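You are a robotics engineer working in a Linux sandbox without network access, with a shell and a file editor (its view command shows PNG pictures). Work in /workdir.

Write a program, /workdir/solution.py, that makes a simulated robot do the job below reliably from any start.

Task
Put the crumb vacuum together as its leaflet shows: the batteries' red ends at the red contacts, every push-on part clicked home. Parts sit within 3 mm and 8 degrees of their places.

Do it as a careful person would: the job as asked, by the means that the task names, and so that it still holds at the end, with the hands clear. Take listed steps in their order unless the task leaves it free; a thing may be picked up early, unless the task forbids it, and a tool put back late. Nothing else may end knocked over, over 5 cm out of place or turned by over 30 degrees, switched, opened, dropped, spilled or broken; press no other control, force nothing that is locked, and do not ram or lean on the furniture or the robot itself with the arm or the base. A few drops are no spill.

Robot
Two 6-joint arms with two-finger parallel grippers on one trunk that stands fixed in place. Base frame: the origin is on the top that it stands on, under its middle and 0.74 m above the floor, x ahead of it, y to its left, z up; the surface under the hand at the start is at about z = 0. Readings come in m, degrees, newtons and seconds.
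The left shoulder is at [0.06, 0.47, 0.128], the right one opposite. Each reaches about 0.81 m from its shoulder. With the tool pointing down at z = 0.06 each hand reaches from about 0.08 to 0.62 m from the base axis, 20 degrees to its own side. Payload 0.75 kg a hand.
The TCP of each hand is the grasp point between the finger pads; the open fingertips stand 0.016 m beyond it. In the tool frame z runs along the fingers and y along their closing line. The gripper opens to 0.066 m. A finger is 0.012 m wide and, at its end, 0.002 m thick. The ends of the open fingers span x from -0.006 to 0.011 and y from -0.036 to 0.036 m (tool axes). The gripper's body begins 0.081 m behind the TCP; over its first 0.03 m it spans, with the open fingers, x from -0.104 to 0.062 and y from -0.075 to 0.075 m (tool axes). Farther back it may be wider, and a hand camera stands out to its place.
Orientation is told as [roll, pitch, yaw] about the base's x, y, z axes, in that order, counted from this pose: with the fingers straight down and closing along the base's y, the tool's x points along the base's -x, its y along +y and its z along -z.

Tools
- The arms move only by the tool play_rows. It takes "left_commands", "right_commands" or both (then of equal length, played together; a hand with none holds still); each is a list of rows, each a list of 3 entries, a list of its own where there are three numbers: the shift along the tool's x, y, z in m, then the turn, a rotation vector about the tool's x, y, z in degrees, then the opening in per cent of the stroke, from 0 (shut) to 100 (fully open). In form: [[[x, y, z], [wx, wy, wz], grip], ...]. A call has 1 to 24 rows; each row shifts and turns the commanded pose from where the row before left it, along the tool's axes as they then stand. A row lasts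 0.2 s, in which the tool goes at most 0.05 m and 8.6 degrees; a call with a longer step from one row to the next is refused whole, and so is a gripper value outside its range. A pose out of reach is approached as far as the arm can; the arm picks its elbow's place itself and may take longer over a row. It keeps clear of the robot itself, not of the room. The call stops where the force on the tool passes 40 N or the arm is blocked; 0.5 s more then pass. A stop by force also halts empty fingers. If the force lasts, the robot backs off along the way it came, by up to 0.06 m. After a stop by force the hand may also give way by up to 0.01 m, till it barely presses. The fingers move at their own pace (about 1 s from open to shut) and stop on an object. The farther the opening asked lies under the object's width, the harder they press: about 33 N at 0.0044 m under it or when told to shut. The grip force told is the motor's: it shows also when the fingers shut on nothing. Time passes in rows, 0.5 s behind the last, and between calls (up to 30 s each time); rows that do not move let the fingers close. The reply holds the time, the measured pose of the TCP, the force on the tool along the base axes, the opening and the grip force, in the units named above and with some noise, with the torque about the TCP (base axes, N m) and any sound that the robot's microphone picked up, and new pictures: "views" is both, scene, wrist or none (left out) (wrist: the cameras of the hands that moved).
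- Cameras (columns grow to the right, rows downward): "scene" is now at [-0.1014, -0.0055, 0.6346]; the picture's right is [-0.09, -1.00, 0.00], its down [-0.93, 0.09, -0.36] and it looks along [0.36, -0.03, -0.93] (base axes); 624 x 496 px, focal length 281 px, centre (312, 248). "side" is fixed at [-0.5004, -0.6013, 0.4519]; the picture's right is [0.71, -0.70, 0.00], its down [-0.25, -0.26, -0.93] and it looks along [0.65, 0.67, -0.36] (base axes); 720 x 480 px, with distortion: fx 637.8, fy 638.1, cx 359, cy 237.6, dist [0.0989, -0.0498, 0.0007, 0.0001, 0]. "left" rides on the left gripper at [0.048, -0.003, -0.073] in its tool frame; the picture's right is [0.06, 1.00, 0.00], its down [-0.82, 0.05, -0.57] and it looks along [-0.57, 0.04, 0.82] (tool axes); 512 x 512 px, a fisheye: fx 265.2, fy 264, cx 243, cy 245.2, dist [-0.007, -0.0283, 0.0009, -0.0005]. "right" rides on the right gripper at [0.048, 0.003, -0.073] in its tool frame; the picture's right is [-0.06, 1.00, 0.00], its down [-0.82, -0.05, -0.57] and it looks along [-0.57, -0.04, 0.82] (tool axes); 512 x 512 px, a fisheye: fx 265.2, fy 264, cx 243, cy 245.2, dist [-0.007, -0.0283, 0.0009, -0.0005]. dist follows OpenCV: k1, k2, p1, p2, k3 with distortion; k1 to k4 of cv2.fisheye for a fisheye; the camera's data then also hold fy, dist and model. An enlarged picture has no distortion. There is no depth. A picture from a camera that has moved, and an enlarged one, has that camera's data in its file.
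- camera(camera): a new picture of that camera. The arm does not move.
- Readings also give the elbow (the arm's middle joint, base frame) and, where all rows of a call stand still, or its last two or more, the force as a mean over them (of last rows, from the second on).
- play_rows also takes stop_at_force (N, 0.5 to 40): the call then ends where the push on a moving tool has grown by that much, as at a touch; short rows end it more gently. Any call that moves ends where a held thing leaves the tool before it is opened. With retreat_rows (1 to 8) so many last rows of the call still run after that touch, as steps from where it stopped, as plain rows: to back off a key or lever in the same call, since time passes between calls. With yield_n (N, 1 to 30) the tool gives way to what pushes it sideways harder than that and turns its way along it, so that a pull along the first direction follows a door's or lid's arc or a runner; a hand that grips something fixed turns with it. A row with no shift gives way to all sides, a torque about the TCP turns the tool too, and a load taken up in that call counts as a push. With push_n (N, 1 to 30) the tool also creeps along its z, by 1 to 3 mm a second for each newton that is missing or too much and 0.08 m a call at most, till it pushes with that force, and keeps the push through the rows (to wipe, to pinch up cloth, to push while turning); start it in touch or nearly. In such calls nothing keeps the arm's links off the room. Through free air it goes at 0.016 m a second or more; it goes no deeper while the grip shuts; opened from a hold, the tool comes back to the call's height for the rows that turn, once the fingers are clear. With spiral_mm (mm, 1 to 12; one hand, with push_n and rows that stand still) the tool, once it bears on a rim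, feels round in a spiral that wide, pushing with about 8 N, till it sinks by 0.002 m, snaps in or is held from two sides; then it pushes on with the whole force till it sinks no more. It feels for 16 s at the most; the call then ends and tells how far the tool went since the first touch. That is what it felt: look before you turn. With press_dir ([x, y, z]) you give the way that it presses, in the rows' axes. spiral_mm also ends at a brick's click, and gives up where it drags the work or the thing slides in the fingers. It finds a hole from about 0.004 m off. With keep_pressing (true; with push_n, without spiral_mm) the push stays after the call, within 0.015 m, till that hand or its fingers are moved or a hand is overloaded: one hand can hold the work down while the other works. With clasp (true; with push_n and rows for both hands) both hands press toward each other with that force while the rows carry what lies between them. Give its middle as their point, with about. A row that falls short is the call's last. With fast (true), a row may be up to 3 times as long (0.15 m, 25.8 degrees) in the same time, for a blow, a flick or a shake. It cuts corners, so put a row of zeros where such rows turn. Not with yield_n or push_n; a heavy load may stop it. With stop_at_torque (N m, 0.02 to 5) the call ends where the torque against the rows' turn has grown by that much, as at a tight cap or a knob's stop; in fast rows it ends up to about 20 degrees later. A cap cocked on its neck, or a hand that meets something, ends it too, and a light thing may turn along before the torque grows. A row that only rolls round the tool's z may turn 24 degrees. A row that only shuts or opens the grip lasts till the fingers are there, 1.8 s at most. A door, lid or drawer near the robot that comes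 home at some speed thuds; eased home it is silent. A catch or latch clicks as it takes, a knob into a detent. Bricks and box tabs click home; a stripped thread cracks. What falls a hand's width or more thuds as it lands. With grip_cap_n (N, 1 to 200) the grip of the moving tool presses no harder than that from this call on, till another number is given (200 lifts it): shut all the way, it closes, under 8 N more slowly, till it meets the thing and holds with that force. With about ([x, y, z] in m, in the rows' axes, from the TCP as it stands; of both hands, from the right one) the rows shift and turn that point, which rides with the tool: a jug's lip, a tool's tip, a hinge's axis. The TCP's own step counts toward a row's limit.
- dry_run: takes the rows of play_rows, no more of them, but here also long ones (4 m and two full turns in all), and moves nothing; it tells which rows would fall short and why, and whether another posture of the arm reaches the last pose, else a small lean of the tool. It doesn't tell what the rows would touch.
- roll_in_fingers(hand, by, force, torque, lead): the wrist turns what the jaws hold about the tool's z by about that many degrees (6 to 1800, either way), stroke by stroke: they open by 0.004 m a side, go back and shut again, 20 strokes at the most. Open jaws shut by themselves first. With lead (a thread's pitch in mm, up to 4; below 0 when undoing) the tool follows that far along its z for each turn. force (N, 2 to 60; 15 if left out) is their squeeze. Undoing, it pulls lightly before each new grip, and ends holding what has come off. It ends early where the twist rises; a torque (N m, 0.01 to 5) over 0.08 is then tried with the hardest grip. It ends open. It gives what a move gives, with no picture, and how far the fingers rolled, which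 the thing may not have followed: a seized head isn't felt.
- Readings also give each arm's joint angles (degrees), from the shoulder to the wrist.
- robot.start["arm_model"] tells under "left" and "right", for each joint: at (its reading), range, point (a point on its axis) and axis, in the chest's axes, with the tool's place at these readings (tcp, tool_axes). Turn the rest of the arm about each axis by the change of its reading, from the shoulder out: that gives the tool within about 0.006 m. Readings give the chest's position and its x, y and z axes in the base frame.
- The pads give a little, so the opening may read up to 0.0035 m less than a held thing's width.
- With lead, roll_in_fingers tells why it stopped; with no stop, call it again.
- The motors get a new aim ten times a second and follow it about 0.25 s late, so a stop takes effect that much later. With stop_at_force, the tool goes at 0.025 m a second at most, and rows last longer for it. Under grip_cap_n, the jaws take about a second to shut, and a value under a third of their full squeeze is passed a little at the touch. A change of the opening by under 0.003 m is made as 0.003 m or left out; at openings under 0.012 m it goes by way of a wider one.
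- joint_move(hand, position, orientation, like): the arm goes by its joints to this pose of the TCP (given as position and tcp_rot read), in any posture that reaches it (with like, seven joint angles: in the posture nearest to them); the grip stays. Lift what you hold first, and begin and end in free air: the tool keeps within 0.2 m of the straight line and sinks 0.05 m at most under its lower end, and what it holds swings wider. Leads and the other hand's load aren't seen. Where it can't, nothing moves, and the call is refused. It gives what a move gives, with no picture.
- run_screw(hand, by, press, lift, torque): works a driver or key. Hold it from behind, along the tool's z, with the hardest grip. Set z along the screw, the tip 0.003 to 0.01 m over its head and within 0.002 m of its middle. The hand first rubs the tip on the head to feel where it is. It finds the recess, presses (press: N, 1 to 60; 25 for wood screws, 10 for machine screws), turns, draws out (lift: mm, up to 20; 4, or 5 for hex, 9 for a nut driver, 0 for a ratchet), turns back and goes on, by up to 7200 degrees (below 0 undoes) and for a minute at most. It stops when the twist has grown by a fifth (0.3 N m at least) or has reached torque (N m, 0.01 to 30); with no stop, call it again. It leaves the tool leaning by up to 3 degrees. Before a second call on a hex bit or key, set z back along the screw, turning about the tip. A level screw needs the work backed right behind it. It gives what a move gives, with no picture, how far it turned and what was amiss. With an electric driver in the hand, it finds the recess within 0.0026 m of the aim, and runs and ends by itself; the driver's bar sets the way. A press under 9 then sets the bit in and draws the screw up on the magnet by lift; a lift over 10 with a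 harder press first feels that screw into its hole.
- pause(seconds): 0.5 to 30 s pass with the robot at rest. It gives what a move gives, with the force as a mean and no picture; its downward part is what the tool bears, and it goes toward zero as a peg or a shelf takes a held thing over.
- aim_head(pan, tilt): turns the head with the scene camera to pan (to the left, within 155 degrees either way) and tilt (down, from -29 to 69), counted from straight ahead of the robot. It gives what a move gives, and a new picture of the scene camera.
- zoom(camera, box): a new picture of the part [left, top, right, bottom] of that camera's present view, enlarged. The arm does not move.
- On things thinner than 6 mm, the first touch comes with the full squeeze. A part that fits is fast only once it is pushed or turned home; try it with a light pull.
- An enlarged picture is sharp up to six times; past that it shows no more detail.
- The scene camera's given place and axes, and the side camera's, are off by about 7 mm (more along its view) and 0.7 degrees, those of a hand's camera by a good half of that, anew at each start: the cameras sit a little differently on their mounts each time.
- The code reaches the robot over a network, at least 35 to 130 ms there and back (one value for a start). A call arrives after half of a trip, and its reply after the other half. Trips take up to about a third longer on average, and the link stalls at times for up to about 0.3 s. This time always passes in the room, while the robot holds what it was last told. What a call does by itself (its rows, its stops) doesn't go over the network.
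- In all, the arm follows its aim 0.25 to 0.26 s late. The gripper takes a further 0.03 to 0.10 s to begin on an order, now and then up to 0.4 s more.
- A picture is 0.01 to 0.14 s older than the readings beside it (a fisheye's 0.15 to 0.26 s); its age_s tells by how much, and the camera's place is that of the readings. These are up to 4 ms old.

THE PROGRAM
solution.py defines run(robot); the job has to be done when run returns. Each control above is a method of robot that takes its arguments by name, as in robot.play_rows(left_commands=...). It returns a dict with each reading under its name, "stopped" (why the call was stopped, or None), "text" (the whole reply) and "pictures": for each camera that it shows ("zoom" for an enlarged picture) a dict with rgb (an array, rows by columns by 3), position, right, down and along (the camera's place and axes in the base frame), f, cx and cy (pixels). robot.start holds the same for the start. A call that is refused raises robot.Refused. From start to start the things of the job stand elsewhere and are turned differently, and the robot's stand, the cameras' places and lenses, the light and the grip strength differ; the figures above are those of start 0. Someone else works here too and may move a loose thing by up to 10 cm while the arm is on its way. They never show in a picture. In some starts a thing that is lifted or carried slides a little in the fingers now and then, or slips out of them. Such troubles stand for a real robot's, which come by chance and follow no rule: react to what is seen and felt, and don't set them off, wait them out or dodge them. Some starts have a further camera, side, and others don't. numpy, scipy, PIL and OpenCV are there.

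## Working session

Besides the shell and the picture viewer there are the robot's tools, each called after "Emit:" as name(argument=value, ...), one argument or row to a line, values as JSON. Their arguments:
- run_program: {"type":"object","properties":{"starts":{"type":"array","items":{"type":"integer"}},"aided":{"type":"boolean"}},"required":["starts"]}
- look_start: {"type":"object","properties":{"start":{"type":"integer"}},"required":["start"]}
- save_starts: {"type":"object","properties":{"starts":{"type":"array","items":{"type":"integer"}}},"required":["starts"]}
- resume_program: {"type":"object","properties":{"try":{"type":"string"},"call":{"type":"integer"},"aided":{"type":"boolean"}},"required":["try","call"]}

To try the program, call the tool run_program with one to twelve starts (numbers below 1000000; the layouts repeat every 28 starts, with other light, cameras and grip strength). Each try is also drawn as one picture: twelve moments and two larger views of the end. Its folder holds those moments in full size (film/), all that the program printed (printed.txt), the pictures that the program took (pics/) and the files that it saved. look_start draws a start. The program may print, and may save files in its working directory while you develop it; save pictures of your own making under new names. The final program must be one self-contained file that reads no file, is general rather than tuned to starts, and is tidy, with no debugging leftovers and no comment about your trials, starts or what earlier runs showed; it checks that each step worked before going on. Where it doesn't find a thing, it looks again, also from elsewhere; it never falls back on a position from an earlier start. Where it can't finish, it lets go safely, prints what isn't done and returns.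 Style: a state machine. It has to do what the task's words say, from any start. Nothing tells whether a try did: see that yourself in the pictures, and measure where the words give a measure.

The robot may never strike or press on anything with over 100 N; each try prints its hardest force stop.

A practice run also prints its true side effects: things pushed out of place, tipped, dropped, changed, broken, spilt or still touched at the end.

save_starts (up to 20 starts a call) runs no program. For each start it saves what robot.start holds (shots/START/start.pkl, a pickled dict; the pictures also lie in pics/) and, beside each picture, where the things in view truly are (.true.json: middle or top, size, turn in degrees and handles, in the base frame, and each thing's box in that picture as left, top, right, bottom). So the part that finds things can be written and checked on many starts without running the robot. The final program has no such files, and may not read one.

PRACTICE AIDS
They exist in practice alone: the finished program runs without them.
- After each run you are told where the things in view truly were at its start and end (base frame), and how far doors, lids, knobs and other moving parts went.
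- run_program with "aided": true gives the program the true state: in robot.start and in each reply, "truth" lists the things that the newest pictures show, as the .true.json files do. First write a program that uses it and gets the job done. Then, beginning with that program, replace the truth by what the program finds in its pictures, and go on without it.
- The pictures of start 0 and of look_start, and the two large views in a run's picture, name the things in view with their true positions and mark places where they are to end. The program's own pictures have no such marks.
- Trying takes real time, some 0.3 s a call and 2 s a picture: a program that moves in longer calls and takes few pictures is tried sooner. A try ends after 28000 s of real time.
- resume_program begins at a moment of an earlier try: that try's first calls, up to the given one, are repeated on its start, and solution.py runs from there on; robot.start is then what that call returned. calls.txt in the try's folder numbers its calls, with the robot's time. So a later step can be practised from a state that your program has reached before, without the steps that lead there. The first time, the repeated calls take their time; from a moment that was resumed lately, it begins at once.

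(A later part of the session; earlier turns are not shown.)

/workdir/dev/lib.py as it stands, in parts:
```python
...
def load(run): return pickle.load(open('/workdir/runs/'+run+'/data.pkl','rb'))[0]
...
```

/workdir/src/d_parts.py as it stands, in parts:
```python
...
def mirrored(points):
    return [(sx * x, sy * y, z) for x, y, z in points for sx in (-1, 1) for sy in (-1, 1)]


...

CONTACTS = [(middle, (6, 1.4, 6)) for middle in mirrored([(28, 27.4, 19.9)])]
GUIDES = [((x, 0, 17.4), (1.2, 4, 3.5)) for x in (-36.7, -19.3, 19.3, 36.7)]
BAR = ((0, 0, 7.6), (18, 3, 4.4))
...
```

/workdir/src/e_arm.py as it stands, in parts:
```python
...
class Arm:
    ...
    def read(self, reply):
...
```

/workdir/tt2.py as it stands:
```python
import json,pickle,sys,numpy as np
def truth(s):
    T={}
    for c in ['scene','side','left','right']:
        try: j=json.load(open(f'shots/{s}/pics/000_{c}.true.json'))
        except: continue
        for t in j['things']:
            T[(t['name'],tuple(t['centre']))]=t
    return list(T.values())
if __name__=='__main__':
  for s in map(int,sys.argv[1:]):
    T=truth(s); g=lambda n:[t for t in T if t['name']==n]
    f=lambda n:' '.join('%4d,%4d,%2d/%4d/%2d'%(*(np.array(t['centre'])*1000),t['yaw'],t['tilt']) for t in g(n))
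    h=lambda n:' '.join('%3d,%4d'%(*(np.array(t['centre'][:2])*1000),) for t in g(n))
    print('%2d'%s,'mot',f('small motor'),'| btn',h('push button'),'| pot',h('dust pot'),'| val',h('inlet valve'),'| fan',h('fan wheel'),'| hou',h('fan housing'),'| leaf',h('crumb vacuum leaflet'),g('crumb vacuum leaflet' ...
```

View /workdir/start0/pics/000_scene.png

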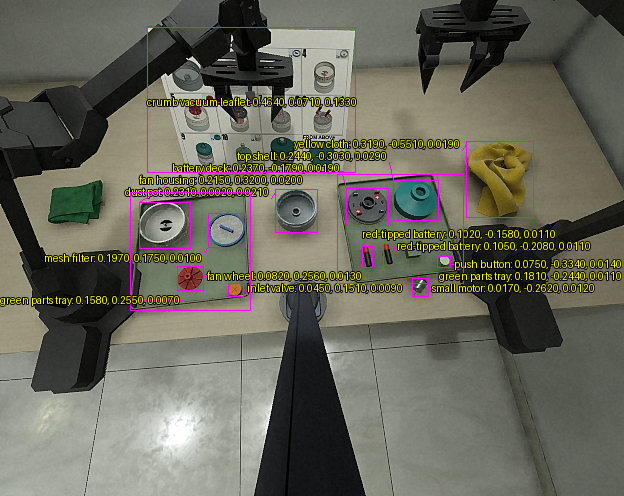

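```bash
cd /workdir && ls runs | tail -12; cat runs/025*/log.txt | cut -c1-420 | tail -40; cat dev/fits.py dev/lib.py; python3 tt2.py $(seq 0 27)
```

```text
014_start1
015_start1
016_start1
017_start1
018_start1
019_start1
020_start1
021_start1
022_start1
023_start1
024_start1
025_start1
== [0] carry motor t=404 call=410 cpu=1
  fit#0 motor sup 0.63 n 364 at [198.5 -17.8 115.9] d [-0.3 -1.4 -0.5] tilt 1.2 true [192. -13. 117.] 1
  fit#1 dust pot sup 0.57 n 598 at [199.6 -15.7  19.8] d [ 0.5 -1.7 -1. ] tilt 0.4 true [194. -12.  21.] 0
== [1] insert motor t=412 call=416 cpu=3
    glide 12.3(0.1,-0.4|-3) 9.6(0.2,0.5|-2) 8.2(0.3,1.4|-1) 5.5(0.1,0.6|-1) 4.6(0.0,-0.1|-0) 3.2(0.2,-0.5|-0) 1.6(-0.1,-0.2|-1) 0.1(0.2,0.1|-1)
    push F0:13.8(-0.2,0.6|3N) F0:13.8(-0.1,0.8|5N) F3:13.6(-0.1,0.8|9N)
  left 13.57 False
== [2] check motor t=434 call=432 cpu=3
  fit#2 motor sup 0.36 n 460 at [196.5 -18.6  85.4] d [-3.6 -3.9  7.5] tilt 3.9 true [192. -14.  96.] 16
ine 1473, in run
    try: _run(spy)
         ~~~~^^^^^
  File "solution.py", line 1383, in run
    Job(robot).run()
    ~~~~~~~~~~~~~~^^
  File "solution.py", line 1103, in run
    state = state()
  File "solution.py", line 1357, in check
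    self.found = self.measure(arm, part.shape, guess, 5 * MM, covers, depths, slack=(5, 5, 3, 3, 0)).T
                 ~~~~~~~~~~~~^^^^^^^^^^^^^^^^^^^^^^^^^^^^^^^^^^^^^^^^^^^^^^^^^^^^^^^^^^^^^^^^^^^^^^^
  File "solution.py", line 1169, in measure
    raise Setback('a part is not where it was expected')
<run_path>.Setback: a part is not where it was expected

# fits.py run cols size idx... (or regex on 'idx name state')
exec(open('/workdir/dev/lib.py').read())
def getshape(n): return eval(n) if isinstance(n,str) else Assembly([(getshape(s),T) for s,T in n])
def getfit(d,i):
    f=d['fits'][i]; p=dict(f['pic']); p['rgb']=cv2.imdecode(f['jpg'],1); v=View(p,f['T']); v.hidden=np.unpackbits(f['hidden']).reshape(v.hidden.shape)
    return f,v,getshape(f['shape']),[(getshape(n),T) for n,T in f['covers']]
if __name__=='__main__' and len(sys.argv)>4:
    d=pickle.load(open(glob.glob('/workdir/runs/%s*/data.pkl'%sys.argv[1])[0],'rb')); ims=[]
    for i,f in enumerate(d['fits']):
        if any((a==str(i)) if a.isdigit() else re.search(a,f['name']+' '+f['state']) for a in sys.argv[4:]):
            f,v,S,cov=getfit(d,i); ims.append(overlay(v,[(S,f['found'],cov)],int(sys.argv[3]),'%d %s %s %.2f'%(i,f['name'],f['state'],f['support']),crop=f['support']>.3,pad=30))
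    sheet(ims,int(sys.argv[2]))
import sys,pickle,glob,time,re,os
for _f in sorted(glob.glob('/workdir/src/[a-f]_*.py')): exec(compile(open(_f).read(),_f,'exec'))
np.set_printoptions(precision=4,suppress=True,linewidth=170)
def tr(p):
    t=p['truth']; return t['things'] if isinstance(t,dict) else t
def truth(p,n): return [x for x in tr(p) if x['name']==n][-1]
def load(run): return pickle.load(open('/workdir/runs/'+run+'/data.pkl','rb'))[0]
def overlay(v,items,size=500,text='',crop=True,pad=12,gamma=0.75):
    pts=[]
    for it in items:
        P,t=visible_edges(v,it[0],it[1],it[2] if len(it)>2 else ()); pts.append(v.project(apply(it[1],P)) if len(P) else np.zeros((0,2)))
    A=np.concatenate(pts)
    if crop and len(A):
        lo=A.min(0)-pad; hi=A.max(0)+pad; c=(lo+hi)/2; h=(hi-lo).max()/2
    else: c=np.array([v.width,v.height])/2; h=max(v.width,v.height)/2
    s=size/(2*h); M=np.array([[s,0,size/2-s*c[0]],[0,s,size/2-s*c[1]]])
    im=cv2.warpAffine(v.rgb[...,::-1].copy(),M,(size,size),flags=cv2.INTER_CUBIC); im=(255*(im/255.)**gamma).astype(np.uint8)
    for k,p in enumerate(pts):
        for q in p@M[:,:2].T+M[:,2]: cv2.circle(im,(int(q[0]*8),int(q[1]*8)),5,[(0,255,255),(255,0,255),(0,255,0),(255,255,0)][k%4],-1,cv2.LINE_AA,3)
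    for k,l in enumerate(text.split('\n')): cv2.putText(im,l,(3,12+13*k),0,0.42,(0,0,0),3); cv2.putText(im,l,(3,12+13*k),0,0.42,(255,255,255),1)
    return im
def sheet(ims,cols,out='/workdir/v/a.png'):
    H=max(i.shape[0] for i in ims);W=max(i.shape[1] for i in ims)
    M=np.zeros((H*((len(ims)+cols-1)//cols),W*cols,3),np.uint8)
    for k,i in enumerate(ims): M[k//cols*H:k//cols*H+i.shape[0],k%cols*W:k%cols*W+i.shape[1]]=i
    cv2.imwrite(out,M)
def V(p): return View(p,camera_pose(p))
I4=np.eye(4)

def note(*a): print(*[np.round(x,3) if isinstance(x,(float,np.floating,np.ndarray)) else x for x in a])
 0 mot   17,-262,12/  48/90 | btn  75,-334 | pot 231,   2 | val  45, 151 | fan  82, 256 | hou 215, 320 | leaf 464,  71 -95.0 | bat  102,-158,11/ -87/90
 1 mot   77,-274,16/-128/90 | btn  -1,-240 | pot 191, -10 | val  93, 185 | fan  71, 310 | hou 246, 317 | leaf 483,  22 -101.0 | bat  111,-140,11/ -94/90
 2 mot  -35,-304,12/  49/90 | btn 213,-384 | pot 173,  -8 | val 107, 184 | fan  72, 255 | hou 226, 321 | leaf 488,  17 -100.0 | bat   94,-136,11/ -90/90
 3 mot   57,-230,16/ -43/90 | btn  11,-269 | pot 220,   2 | val 105, 175 | fan  99, 337 | hou 218, 308 | leaf 481,   6 -81.0 | bat  103,-147,11/ -90/90
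 4 mot   74,-298,16/-131/90 | btn 159,-247 | pot 238,   9 | val 150, 178 | fan  64, 326 | hou 203, 326 | leaf 489,   6 -99.0 | bat  111,-143,11/ -91/90
 5 mot  164,-265,16/ 130/90 | btn 156,-363 | pot 185,  -1 | val 100, 179 | fan  77, 273 | hou 184, 298 | leaf 477,  19 -87.0 | bat  108,-163,11/ -85/90
 6 mot  207,-437,12/-123/90 | btn   2,-194 | pot 258,   8 | val  59, 213 | fan  32, 333 | hou 193, 310 | leaf 474,  93 -102.0 | bat   94,-136,11/ -90/90
 7 mot   16,-252,12/-172/90 | btn 153,-240 | pot 174,  14 | val  79, 154 | fan  96, 281 | hou 210, 296 | leaf 493,  34 -73.0 | bat   99,-142,11/ -87/90
 8 mot  126,-215,16/  16/90 | btn   0,-286 | pot 162,   9 | val  40, 214 | fan  62, 276 | hou 211, 299 | leaf 482,   4 -100.0 | bat   94,-136,11/ -90/90
 9 mot  143,-295,16/-157/90 | btn 153,-258 | pot 170, -18 | val  92, 115 | fan  91, 268 | hou 221, 262 | leaf 484, -31 -72.0 | bat   94,-186,11/ -90/90
10 mot  214,-377,12/   2/90 | btn  58,-329 | pot 189,   8 | val 112, 160 | fan  92, 301 | hou 207, 306 | leaf 455,  69 -85.0 | bat   94,-136,11/ -90/90
11 mot  216,-446,12/-164/90 | btn 150,-310 | pot 258,  22 | val  40, 203 | fan  78, 313 | hou 208, 319 | leaf 484,  46 -79.0 | bat   94,-136,11/ -90/90
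12 mot  -37,-329,12/  97/90 | btn 154,-340 | pot 247,   8 | val  73, 199 | fan  75, 298 | hou 221, 305 | leaf 454,  25 -93.0 | bat  119,-136,11/ -91/90
13 mot  154,-363,22/ 110/ 2 | btn 113,-296 | pot 189,  17 | val  93, 179 | fan  69, 295 | hou 174, 301 | leaf 457,  29 -87.0 | bat  104,-146,11/ -84/90
14 mot   76,-327,16/ 156/90 | btn 133,-247 | pot 226,   8 | val 144, 234 | fan  69, 321 | hou 228, 307 | leaf 466,   0 -97.0 | bat  100,-155,11/ -86/90
15 mot   71,-275,16/  41/90 | btn   5,-256 | pot 161,  -8 | val  69, 142 | fan  87, 256 | hou 221, 303 | leaf 488,  76 -95.0 | bat  116,-144,11/ -94/90
16 mot   16,-325,12/  21/90 | btn 133,-354 | pot 202,  28 | val 135, 201 | fan  86, 343 | hou 228, 307 | leaf 475,  21 -97.0 | bat   99,-154,11/ -90/90
17 mot  239,-406,12/-112/90 | btn   3,-189 | pot 169,  -1 | val  55, 209 | fan  88, 294 | hou 222, 310 | leaf 453, 130 -90.0 | bat   94,-136,11/ -90/90
18 mot  237,-415,12/ 115/90 | btn  75,-333 | pot 257,  19 | val 140, 199 | fan 103, 329 | hou 218, 304 | leaf 463,  48 -85.0 | bat  104,-139,11/ -90/90
19 mot   83,-283,16/ 151/90 | btn   6,-297 | pot 236, -17 | val  47, 229 | fan  93, 332 | hou 213, 301 | leaf 475,  14 -89.0 | bat  115,-147,11/ -92/90
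20 mot  -30,-272,12/ 114/90 | btn  66,-322 | pot 194,  10 | val  44, 185 | fan  39, 321 | hou 186, 313 | leaf 446,  96 -85.0 | bat   94,-156,11/ -87/90
21 mot   -5,-251,12/  31/90 | btn 106,-293 | pot 224,  19 | val 120, 160 | fan  68, 281 | hou 223, 318 | leaf 483,  64 -89.0 | bat  100,-140,11/ -83/90
22 mot  128,-313,16/ 134/90 | btn   4,-197 | pot 228,  36 | val  77, 216 | fan  73, 294 | hou 233, 301 | leaf 494,  13 -102.0 | bat  102,-141,11/ -87/90
23 mot  -20,-222,12/  39/90 | btn  -2,-294 | pot 149,   1 | val 101, 211 | fan  55, 329 | hou 171, 327 | leaf 483,   3 -102.0 | bat   94,-136,11/ -90/90
24 mot   89,-324,16/ -60/90 | btn  -2,-219 | pot 216,   8 | val  64, 195 | fan  51, 305 | hou 188, 316 | leaf 465,  70 -94.0 | bat  104,-150,11/ -84/90
25 mot  147,-279,16/ -62/90 | btn   0,-265 | pot 157,   4 | val  54, 147 | fan  87, 334 | hou 212, 287 | leaf 461, 137 -78.0 | bat   94,-136,11/ -90/90
26 mot   64,-245,16/ -42/90 | btn  67,-320 | pot 254,  14 | val  99, 234 | fan  71, 342 | hou 228, 307 | leaf 480,   8 -92.0 | bat  108,-151,11/ -88/90
27 mot    0,-160,12/-172/90 | btn  14,-252 | pot 221,   8 | val  81, 206 | fan  40, 321 | hou 187, 317 | leaf 496,  32 -88.0 | bat  123,-139,11/ -97/90
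```

```bash
cd /workdir; for r in 022 023 024; do echo "#### $r"; grep -E "push|sits|left |insert|press" runs/$r*/log.txt | cut -c1-520; done
```

```text
#### 022
== [4] insert inlet valve t=64 call=58 cpu=10
    push F0:6.9(0.5,-0.9|3N) F0:5.9(0.5,-1.0|3N) F0:5.4(0.6,-0.8|4N) F3:4.9(0.6,-0.6|6N) F6:1.3(0.6,-0.4|6N) F3:1.2(0.5,-0.4|7N) F6:1.1(0.7,-0.9|9N) F9:0.5(0.8,-0.9|11N) F9:-0.1(0.6,-0.6|12N)
  left -0.105 False
  sits [ 0.88 -2.16  0.18] 0.417
== [6] press inlet valve t=87 call=83 cpu=11
    push F0:0.8(0.3,0.4|3N) F0:-0.5(0.3,-0.2|6N) F0:-0.5(0.3,-0.2|8N) F3:-0.5(0.3,-0.2|12N) F6:-0.5(0.4,-0.2|15N) F9:-0.5(0.4,-0.2|13N) F14:-0.5(0.4,-0.3|18N) F19:-0.5(0.4,-0.2|22N) F24:-0.6(0.5,-0.2|28N)
  left -0.55 False
  sits [ 0.48 -1.75  0.56] 0.27
== [12] insert mesh filter t=136 call=135 cpu=16
    push F0:12.4(0.3,0.5|2N) F3:12.1(0.5,-0.6|3N) F6:8.7(0.6,-0.1|3N) F3:8.4(0.6,0.0|4N) F6:5.1(0.2,0.2|4N) F3:3.2(-0.1,0.6|2N) F3:2.7(0.2,-0.2|2N) F6:-0.0(0.1,-0.4|5N) F3:-0.0(-0.0,-0.4|4N) F6:-0.1(0.1,-0.6|10N) F9:-0.2(0.0,-0.6|14N) F14:-0.2(0.1,-0.6|16N) F19:-0.2(0.1,-0.6|16N) F24:-0.3(0.2,-0.6|22N)
  left -0.255 False
  sits [ 0.18 -1.73  0.63] 0.21
== [14] press mesh filter t=160 call=162 cpu=18
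    push F0:0.9(0.3,-0.3|3N) F0:0.1(0.4,-0.6|6N) F0:0.1(0.4,-0.6|7N) F3:0.1(0.4,-0.6|11N) F6:0.1(0.4,-0.7|9N) F9:0.1(0.5,-0.7|13N) F14:-0.0(0.5,-0.7|17N) F19:-0.0(0.6,-0.7|22N) F24:-0.0(0.6,-0.7|25N)
  left -0.013 False
  sits [ 0.23 -1.59  0.55] 0.263
== [20] insert fan housing t=215 call=217 cpu=25
    push F0:7.2(0.3,0.5|3N) F0:5.1(0.6,0.2|3N) F0:3.3(0.6,0.2|2N) F0:2.3(0.7,0.4|3N) F0:0.8(0.8,0.1|5N) F0:0.7(0.9,0.0|10N) F3:0.7(0.9,0.0|11N) F6:0.7(0.9,-0.0|13N) F9:0.6(0.9,-0.0|15N) F14:0.6(0.9,-0.2|18N) F19:0.6(0.9,-0.2|20N) F24:0.5(0.8,-0.3|22N)
  left 0.459 False
  sits [ 0.24 -0.64  0.89] 0.226
== [22] press fan housing t=240 call=245 cpu=27
    push F0:0.6(-0.1,0.1|5N) F0:0.6(0.0,0.0|6N) F3:0.5(0.0,0.0|10N) F6:0.5(0.0,0.0|9N) F9:0.4(0.0,0.0|14N) F14:0.4(0.0,-0.1|16N) F19:0.3(0.2,-0.1|20N) F24:-0.4(-0.1,0.4|24N) F24:-0.4(-0.1,0.3|24N)
  left -0.405 False
  sits [0.35 1.44 0.06] 0.461
== [28] insert fan wheel t=295 call=298 cpu=34
    push F0:9.3(0.1,-0.5|3N) F0:8.2(0.4,-0.9|3N) F0:7.9(0.5,-1.0|5N) F3:7.5(0.5,-1.3|6N) F6:6.6(0.7,-1.7|7N) F6:6.2(0.6,-1.4|9N) F9:-0.4(-0.2,0.3|8N) F6:-0.4(-0.2,0.2|13N) F9:-0.4(-0.2,0.1|16N) F14:-0.4(-0.2,-0.1|17N) F19:-0.5(-0.1,-0.0|21N) F24:-1.5(0.2,-0.3|25N)
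  left -1.506 False
  sits [ 0.26 -0.12 -0.5 ] 0.83
== [30] press fan wheel t=319 call=326 cpu=35
    push F0:0.3(0.3,-0.7|2N) F0:-0.2(0.2,-0.3|8N) F3:-0.2(0.2,-0.3|12N) F6:-0.2(0.2,-0.3|13N) F9:-0.2(0.2,-0.3|16N) F14:-0.2(0.2,-0.4|19N) F19:-0.3(0.2,-0.3|22N) F24:-0.3(0.2,-0.4|20N)
  left -0.251 False
  sits [ 0.49 -1.07 -1.15] 0.89
#### 023
== [0] press fan housing t=240 call=245 cpu=1
    push F0:2.9(-0.2,1.0|0N) F0:1.9(0.2,0.5|1N) F0:1.8(0.3,-0.5|0N) F3:0.7(1.0,-2.2|2N) F3:0.5(1.0,-2.3|3N) F6:0.4(1.0,-2.3|6N) F9:0.3(1.0,-2.4|12N) F14:0.3(1.0,-2.4|13N) F19:0.2(1.0,-2.5|16N) F24:0.3(1.1,-2.5|20N)
    push F29:-0.5(0.8,-1.9|26N) F29:-0.5(0.8,-2.0|26N) F34:-0.5(0.9,-2.0|31N)
  left -0.517 False
  sits [ 0.5  -0.94 -0.27] 0.253
#### 024
== [4] insert inlet valve t=64 call=58 cpu=9
    push F0:7.0(0.2,-0.3|4N) F0:5.9(0.3,-0.4|4N) F0:5.6(0.2,-0.3|3N) F3:3.5(-0.0,0.4|2N) F3:1.5(-0.0,0.5|5N) F3:1.2(-0.0,0.3|6N) F6:1.1(-0.0,0.3|8N) F9:0.4(0.3,0.4|12N) F9:-0.5(0.5,0.6|14N)!
  left -0.507 True
  sits [ 0.42 -0.32 -0.21] 0.362
== [10] insert mesh filter t=112 call=110 cpu=13
    push F0:13.1(0.1,-0.6|2N) F0:12.3(0.0,-0.9|4N) F0:12.1(0.2,-1.2|5N) F3:8.4(-0.3,-0.3|2N) F0:7.4(-0.4,-0.4|3N) F0:6.2(-0.5,-0.6|3N) F0:5.4(-0.1,-0.8|4N) F0:4.6(-0.2,-0.6|3N) F0:3.5(-0.4,-0.7|4N) F0:1.7(-0.5,-0.7|3N) F0:0.9(-0.6,-0.4|4N) F0:-0.0(-0.5,-0.6|5N) F0:-0.1(-0.5,-0.7|5N) F3:-0.1(-0.5,-0.9|10N) F6:-0.1(-0.5,-0.9|13N) F9:-0.2(-0.4,-0.9|16N) F14:-0.2(-0.4,-1.0|16N) F19:-0.2(-0.4,-0.9|20N) F24:-0.3(-0.4,-0.9|24N) F29:-0.3(-0.3,-1.0|27N) F34:-1.0(-0.4,-1.4|32N) F34:-1.1(-0.4,-1.5|32N)
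  left -1.077 False
  sits [ 0.07 -3.31  0.06] 0.311
== [12] press mesh filter t=144 call=148 cpu=15
    push F0:0.8(-0.4,0.1|2N) F0:-0.0(-0.3,-0.2|7N) F0:-0.0(-0.3,-0.2|7N) F3:-0.0(-0.2,-0.3|11N) F6:-0.0(-0.1,-0.3|11N) F9:-0.0(-0.1,-0.3|13N) F14:-0.0(-0.1,-0.3|18N) F19:-0.1(-0.1,-0.3|21N) F24:-0.1(-0.1,-0.2|27N) F29:-0.1(-0.1,-0.2|28N) F34:-0.1(0.0,-0.2|33N)
  left -0.139 False
  sits [-0.52 -2.12  0.4 ] 0.248
== [18] insert fan housing t=197 call=203 cpu=21
    push F0:8.3(0.3,0.7|2N) F0:7.0(0.4,0.4|3N) F0:6.3(0.3,0.7|3N) F0:4.0(-0.0,1.5|3N) F0:2.0(-0.0,1.5|1N) F0:1.0(-0.1,1.2|3N) F0:0.9(-0.1,1.0|7N) F3:0.9(-0.0,0.7|6N) F6:1.1(-0.0,0.6|11N) F9:1.1(-0.0,0.6|11N) F14:1.0(-0.0,0.5|15N) F19:0.9(-0.0,0.5|20N) F24:-0.1(0.2,1.0|25N)!
  left -0.055 True
  sits [ 0.09  0.45 -0.19] 0.296
== [24] insert fan wheel t=250 call=257 cpu=26
    push F0:9.4(0.4,0.5|4N) F0:8.5(0.2,-0.0|4N) F0:7.5(0.6,0.1|2N) F0:7.2(0.6,-0.1|5N) F3:6.6(0.7,-0.4|8N) F3:6.4(0.7,-0.6|9N) F6:1.3(0.1,0.6|4N) F3:-0.1(-0.2,0.4|7N) F3:-0.6(-0.2,0.5|8N) F6:-0.6(-0.0,0.6|15N) F9:-0.6(-0.0,0.6|14N) F14:-0.6(-0.0,0.5|17N) F19:-0.6(0.0,0.5|21N) F24:-0.9(0.0,0.3|21N) F29:-1.9(-0.1,0.0|26N)
  left -1.886 False
  sits [ 4.17  0.96 -0.39] 0.837
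== [26] press fan wheel t=279 call=288 cpu=27
    push F0:0.7(-0.4,-0.5|3N) F0:-0.1(-0.4,-0.6|4N) F0:-0.3(-0.4,-0.7|9N) F3:-0.3(-0.4,-0.6|12N) F6:-0.3(-0.4,-0.7|14N) F9:-0.3(-0.3,-0.7|15N) F14:-0.3(-0.3,-0.7|17N) F19:-0.3(-0.3,-0.7|20N) F24:-0.3(-0.3,-0.7|24N) F29:-0.3(-0.3,-0.7|26N) F34:-0.3(-0.3,-0.7|31N)
  left -0.287 False
  sits [ 4.12  0.28 -0.53] 0.965
== [32] insert battery deck t=358 call=363 cpu=37
    push F0:5.9(0.3,0.6|3N) F0:2.5(0.1,-0.6|3N) F0:1.1(0.2,-0.1|3N) F0:1.0(0.3,0.2|8N) F3:0.8(0.3,0.3|11N) F6:0.8(0.5,0.3|14N) F9:0.7(0.5,0.4|13N) F14:0.7(0.6,0.4|17N) F19:-0.3(0.8,0.0|21N)!
  left -0.329 True
  sits [-0.13 -0.55 -0.01] 0.098
== [38] insert motor t=412 call=416 cpu=43
    push F0:13.2(0.5,0.3|3N) F0:13.2(0.6,0.4|4N) F3:13.3(1.1,0.4|10N)
  left 13.272 False
```

```bash
cd /workdir && grep -E "fit#|==" runs/024*/log.txt | cut -c1-170; python3 - <<'E'
import pickle
d=pickle.load(open('shots/1/start.pkl','rb'))
print(d['arm_model']['right']['range'])
E
```

```text
== [0] calibrate inlet valve t=15 call=15 cpu=1
  fit#0 dust pot sup 0.68 n 840 at [195.3  -7.2  20. ] d [-2.6  3.2 -1. ] tilt 0.6 true [191. -10.  21.] 0
  fit#1 dust pot sup 0.81 n 1221 at [196.8  -9.8  21.3] d [-0.1 -1.2  0.3] tilt 0.6 true [191. -10.  21.] 0
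  fit#2 dust pot sup 0.82 n 1193 at [196.3  -8.4  20.9] d [-0.2  1.1 -0.1] tilt 0.3 true [191. -10.  21.] 0
  fit#3 dust pot sup 0.84 n 1059 at [196.9  -9.2  21.3] d [ 0.8 -0.4  0.4] tilt 0.6 true [191. -10.  21.] 0
== [1] locate inlet valve t=38 call=32 cpu=4
  fit#4 inlet valve sup 0.87 n 347 at [ 96.6 187.4   9.2] d [-2.1 -2.   0.2] tilt 0.5 true [ 93. 185.   9.] 0
== [2] pick inlet valve t=44 call=37 cpu=5
  fit#5 inlet valve sup 0.91 n 457 at [ 96.6 188.    9.4] d [-0.   0.6  0.2] tilt 0.4 true [ 93. 185.   9.] 0
  fit#6 inlet valve sup 0.86 n 373 at [ 96.7 187.1  30.9] d [ 0.  -0.3  0.3] tilt 0.5 true [ 93. 185.  31.] 0
== [3] carry inlet valve t=57 call=53 cpu=7
  fit#7 inlet valve sup 0.88 n 371 at [196.   -7.2  44.4] d [-0.4 -1.1  0.4] tilt 0.2 true [192.  -9.  44.] 0
  fit#8 dust pot sup 0.78 n 709 at [195.8  -8.5  21.3] d [-0.6 -0.1  0.2] tilt 0.0 true [191. -10.  21.] 0
== [4] insert inlet valve t=64 call=58 cpu=9
== [5] check inlet valve t=83 call=79 cpu=9
  fit#9 inlet valve sup 0.98 n 457 at [196.2  -8.8  17.1] d [-0.  -0.8  0.3] tilt 0.4 true [191. -11.  17.] 0
  fit#10 dust pot sup 0.83 n 1444 at [196.   -8.9  21.2] d [ 0.2 -0.4 -0.1] tilt 0.3 true [191. -11.  21.] 0
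== [6] calibrate mesh filter t=87 call=85 cpu=10
== [7] locate mesh filter t=87 call=85 cpu=10
  fit#11 mesh filter sup 0.93 n 579 at [225.9 184.8   9.6] d [-1.6  1.   1.2] tilt 0.5 true [223. 183.  10.] 0
== [8] pick mesh filter t=93 call=90 cpu=11
  fit#12 mesh filter sup 0.91 n 801 at [225.3 186.    8.9] d [-0.7  1.2 -0.6] tilt 0.3 true [223. 183.  10.] 0
  fit#13 mesh filter sup 0.91 n 306 at [223.5 188.3  27.9] d [-0.2 -0.3 -0.2] tilt 0.2 true [221. 186.  29.] 0
== [9] carry mesh filter t=107 call=105 cpu=12
  fit#14 mesh filter sup 0.90 n 306 at [205.8 -26.1  67.5] d [ 0.  -1.4 -0. ] tilt 0.5 true [201. -28.  70.] 0
  fit#15 dust pot sup 0.84 n 571 at [196.2  -9.2  21.1] d [ 0.2 -0.2 -0.1] tilt 0.1 true [191. -11.  21.] 0
== [10] insert mesh filter t=112 call=110 cpu=13
== [11] check mesh filter t=141 call=143 cpu=14
  fit#16 mesh filter sup 0.88 n 791 at [196.2 -12.5  33.2] d [ 0.7 -1.7  1.1] tilt 0.3 true [191. -13.  35.] 0
== [12] press mesh filter t=144 call=148 cpu=15
== [13] check mesh filter t=164 call=170 cpu=15
  fit#17 mesh filter sup 0.88 n 827 at [195.6 -11.3  33.5] d [-0.6  1.2  0.4] tilt 0.2 true [191. -13.  35.] 0
  fit#18 dust pot sup 0.52 n 1438 at [195.9 -11.   20.9] d [-0.3 -1.8 -0.2] tilt 1.7 true [191. -12.  21.] 0
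== [14] calibrate fan housing t=168 call=176 cpu=17
== [15] locate fan housing t=168 call=176 cpu=17
  fit#19 fan housing sup 0.62 n 548 at [247.5 318.4  20.7] d [-2.5 -0.1  0.5] tilt 0.2 true [246. 317.  20.] 0
== [16] pick fan housing t=176 call=181 cpu=18
  fit#20 fan housing sup 0.77 n 603 at [247.5 318.6  20.5] d [-0.   0.2 -0.2] tilt 0.0 true [246. 317.  20.] 0
  fit#21 fan housing sup 0.80 n 472 at [247.1 318.9  41.1] d [-0.4  0.3  0.1] tilt 0.3 true [246. 317.  41.] 0
== [17] carry fan housing t=191 call=198 cpu=19
  fit#22 fan housing sup 0.78 n 472 at [200.6 -28.3  79.3] d [-0.4 -0.9 -0.1] tilt 0.1 true [196. -29.  79.] 0
  fit#23 dust pot sup 0.69 n 117 at [196.  -10.7  20.9] d [ 0.   0.2 -0. ] tilt 0.1 true [191. -12.  21.] 0
== [18] insert fan housing t=197 call=203 cpu=21
== [19] check fan housing t=218 call=226 cpu=21
  fit#24 fan housing sup 0.81 n 990 at [196.  -10.3  49.7] d [-0.1 -0.4 -0. ] tilt 0.3 true [191. -12.  50.] 0
  fit#25 dust pot sup 0.77 n 945 at [196.  -10.9  20.5] d [ 0.1 -0.2 -0.4] tilt 0.2 true [191. -12.  21.] 0
== [20] calibrate fan wheel t=222 call=232 cpu=22
== [21] locate fan wheel t=222 call=232 cpu=22
  fit#26 fan wheel sup 0.76 n 589 at [ 73.9 312.3  11.7] d [ 2.8 -1.1 -0.7] tilt 0.8 true [ 71. 310.  13.] 0
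== [22] pick fan wheel t=230 call=237 cpu=23
  fit#27 fan wheel sup 0.63 n 964 at [ 73.8 312.3  11.8] d [-0.1  0.   0.1] tilt 1.2 true [ 71. 310.  13.] 0
  fit#28 fan wheel sup 0.60 n 647 at [ 75.  313.6  31.5] d [0.1 0.3 0.2] tilt 1.2 true [ 72. 312.  32.] 0
== [23] carry fan wheel t=244 call=252 cpu=24
  fit#29 fan wheel sup 0.64 n 645 at [195.3  -7.2  81.9] d [-0.2 -1.   0.4] tilt 1.0 true [191.  -9.  82.] 1
  fit#30 dust pot sup 0.88 n 525 at [196.  -10.8  20.8] d [-0.   0.1  0.2] tilt 0.2 true [191. -12.  21.] 0
== [24] insert fan wheel t=250 call=257 cpu=26
== [25] check fan wheel t=276 call=283 cpu=26
  fit#31 fan wheel sup 0.66 n 927 at [200.   -9.7  53.9] d [4.3 1.3 1.6] tilt 0.8 true [195. -11.  55.] 0
== [26] press fan wheel t=279 call=288 cpu=27
== [27] check fan wheel t=299 call=311 cpu=27
  fit#32 fan wheel sup 0.66 n 923 at [200.  -10.4  53.7] d [-0.1 -0.6 -0.1] tilt 1.0 true [195. -11.  55.] 0
  fit#33 dust pot sup 0.76 n 1010 at [199.7 -10.4  20.8] d [3.8 0.4 0. ] tilt 0.3 true [195. -11.  21.] 0
== [28] calibrate battery deck t=303 call=317 cpu=28
  fit#34 dust pot sup 0.59 n 611 at [189.9 -15.3  22. ] d [-7.9 -5.   1. ] tilt 1.9 true [195. -11.  21.] 0
  fit#35 dust pot sup 0.76 n 895 at [199.1 -12.8  21.5] d [-0.1  0.3  0.5] tilt 0.5 true [195. -11.  21.] 0
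  fit#36 dust pot sup 0.67 n 900 at [200.4 -13.7  20.8] d [ 0.8 -0.6 -0.4] tilt 0.4 true [195. -11.  21.] 0
  fit#37 dust pot sup 0.66 n 851 at [199.6 -13.5  21. ] d [-0.5  0.4  0.2] tilt 0.4 true [195. -11.  21.] 0
== [29] locate battery deck t=334 call=337 cpu=33
  fit#38 battery deck sup 0.59 n 621 at [ 248.5 -179.2   17.8] d [-2.   2.  -0.9] tilt 0.7 true [ 244. -176.   19.] 0
== [30] pick battery deck t=338 call=342 cpu=34
  fit#39 battery deck sup 0.62 n 1031 at [ 247.7 -179.2   18.5] d [-0.8 -0.1  0.7] tilt 0.2 true [ 244. -176.   19.] 0
  fit#40 battery deck sup 0.65 n 578 at [ 246.  -178.5   38.1] d [-0.8  0.2 -0.3] tilt 0.4 true [ 242. -176.   38.] 0
== [31] carry battery deck t=353 call=358 cpu=35
  fit#41 battery deck sup 0.71 n 581 at [204.1   3.5 101.1] d [-0.7 -0.6  0.3] tilt 0.5 true [199.   6. 101.] 1
  fit#42 dust pot sup 0.87 n 326 at [199.2 -13.5  21. ] d [-0.6  0.3  0. ] tilt 0.1 true [195. -11.  21.] 0
== [32] insert battery deck t=358 call=363 cpu=37
== [33] check battery deck t=378 call=383 cpu=37
  fit#43 battery deck sup 0.70 n 1177 at [199.1 -14.1  75.4] d [-0.9 -0.6  0.2] tilt 0.1 true [194. -12.  76.] 0
  fit#44 dust pot sup 0.72 n 935 at [199.1 -14.   20.9] d [-0.1 -0.5 -0.1] tilt 0.1 true [194. -12.  21.] 0
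== [34] calibrate motor t=381 call=389 cpu=39
== [35] locate motor t=381 call=389 cpu=39
  fit#45 motor sup 0.58 n 334 at [  81.4 -276.6   17.3] d [ 0.7 -0.6  1.2] tilt 92.1 true [  77. -274.   16.] 90
== [36] pick motor t=389 call=394 cpu=40
  fit#46 motor sup 0.56 n 501 at [  80.6 -276.6   17.4] d [-0.8  0.   0.1] tilt 90.8 true [  77. -274.   16.] 90
  fit#47 motor sup 0.57 n 361 at [  80.4 -277.9   37.7] d [-0.8 -1.1  0.2] tilt 91.4 true [  77. -275.   36.] 90
== [37] carry motor t=404 call=410 cpu=41
  fit#48 motor sup 0.72 n 417 at [198.7 -17.  114.9] d [-0.7 -0.5 -1.1] tilt 1.2 true [193. -13. 117.] 2
  fit#49 dust pot sup 0.58 n 606 at [199.7 -15.7  19.7] d [ 0.6 -1.7 -1.2] tilt 0.4 true [194. -12.  21.] 0
== [38] insert motor t=412 call=416 cpu=43
== [39] check motor t=434 call=432 cpu=44
  fit#50 motor sup 0.40 n 472 at [196.8 -17.4  91.5] d [-4.  -2.  -4.5] tilt 1.5 true [194. -12.  80.] 0
[[-175.0, 175.0], [-104.0, 70.0], [0.0, 0.0], [2.0, 178.0], [-175.0, 175.0], [-105.0, 126.0], [-175.0, 175.0]]
```

```bash
cd /workdir && python3 - <<'E'
import re
s=open('src/d_parts.py').read()
s=s.replace("CONTACTS = [(middle, (6, 1.4, 6)) for middle in mirrored([(28, 27.4, 19.9)])]","CONTACTS = [(middle, (6, 1.5, 5.5)) for middle in mirrored([(28.1, 27.35, 19.4)])]")
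s=s.replace("GUIDES = [((x, 0, 17.4), (1.2, 4, 3.5)) for x in (-36.7, -19.3, 19.3, 36.7)]","GUIDES = [((x, 0, 17.2), (0.8, 3.2, 3.3)) for x in (-36.7, -18.8, 18.8, 36.7)]")
open('src/d_parts.py','w').write(s)
E
python3 dev/fits.py 024 3 480 48 49 50
```

```text
(no output)
```

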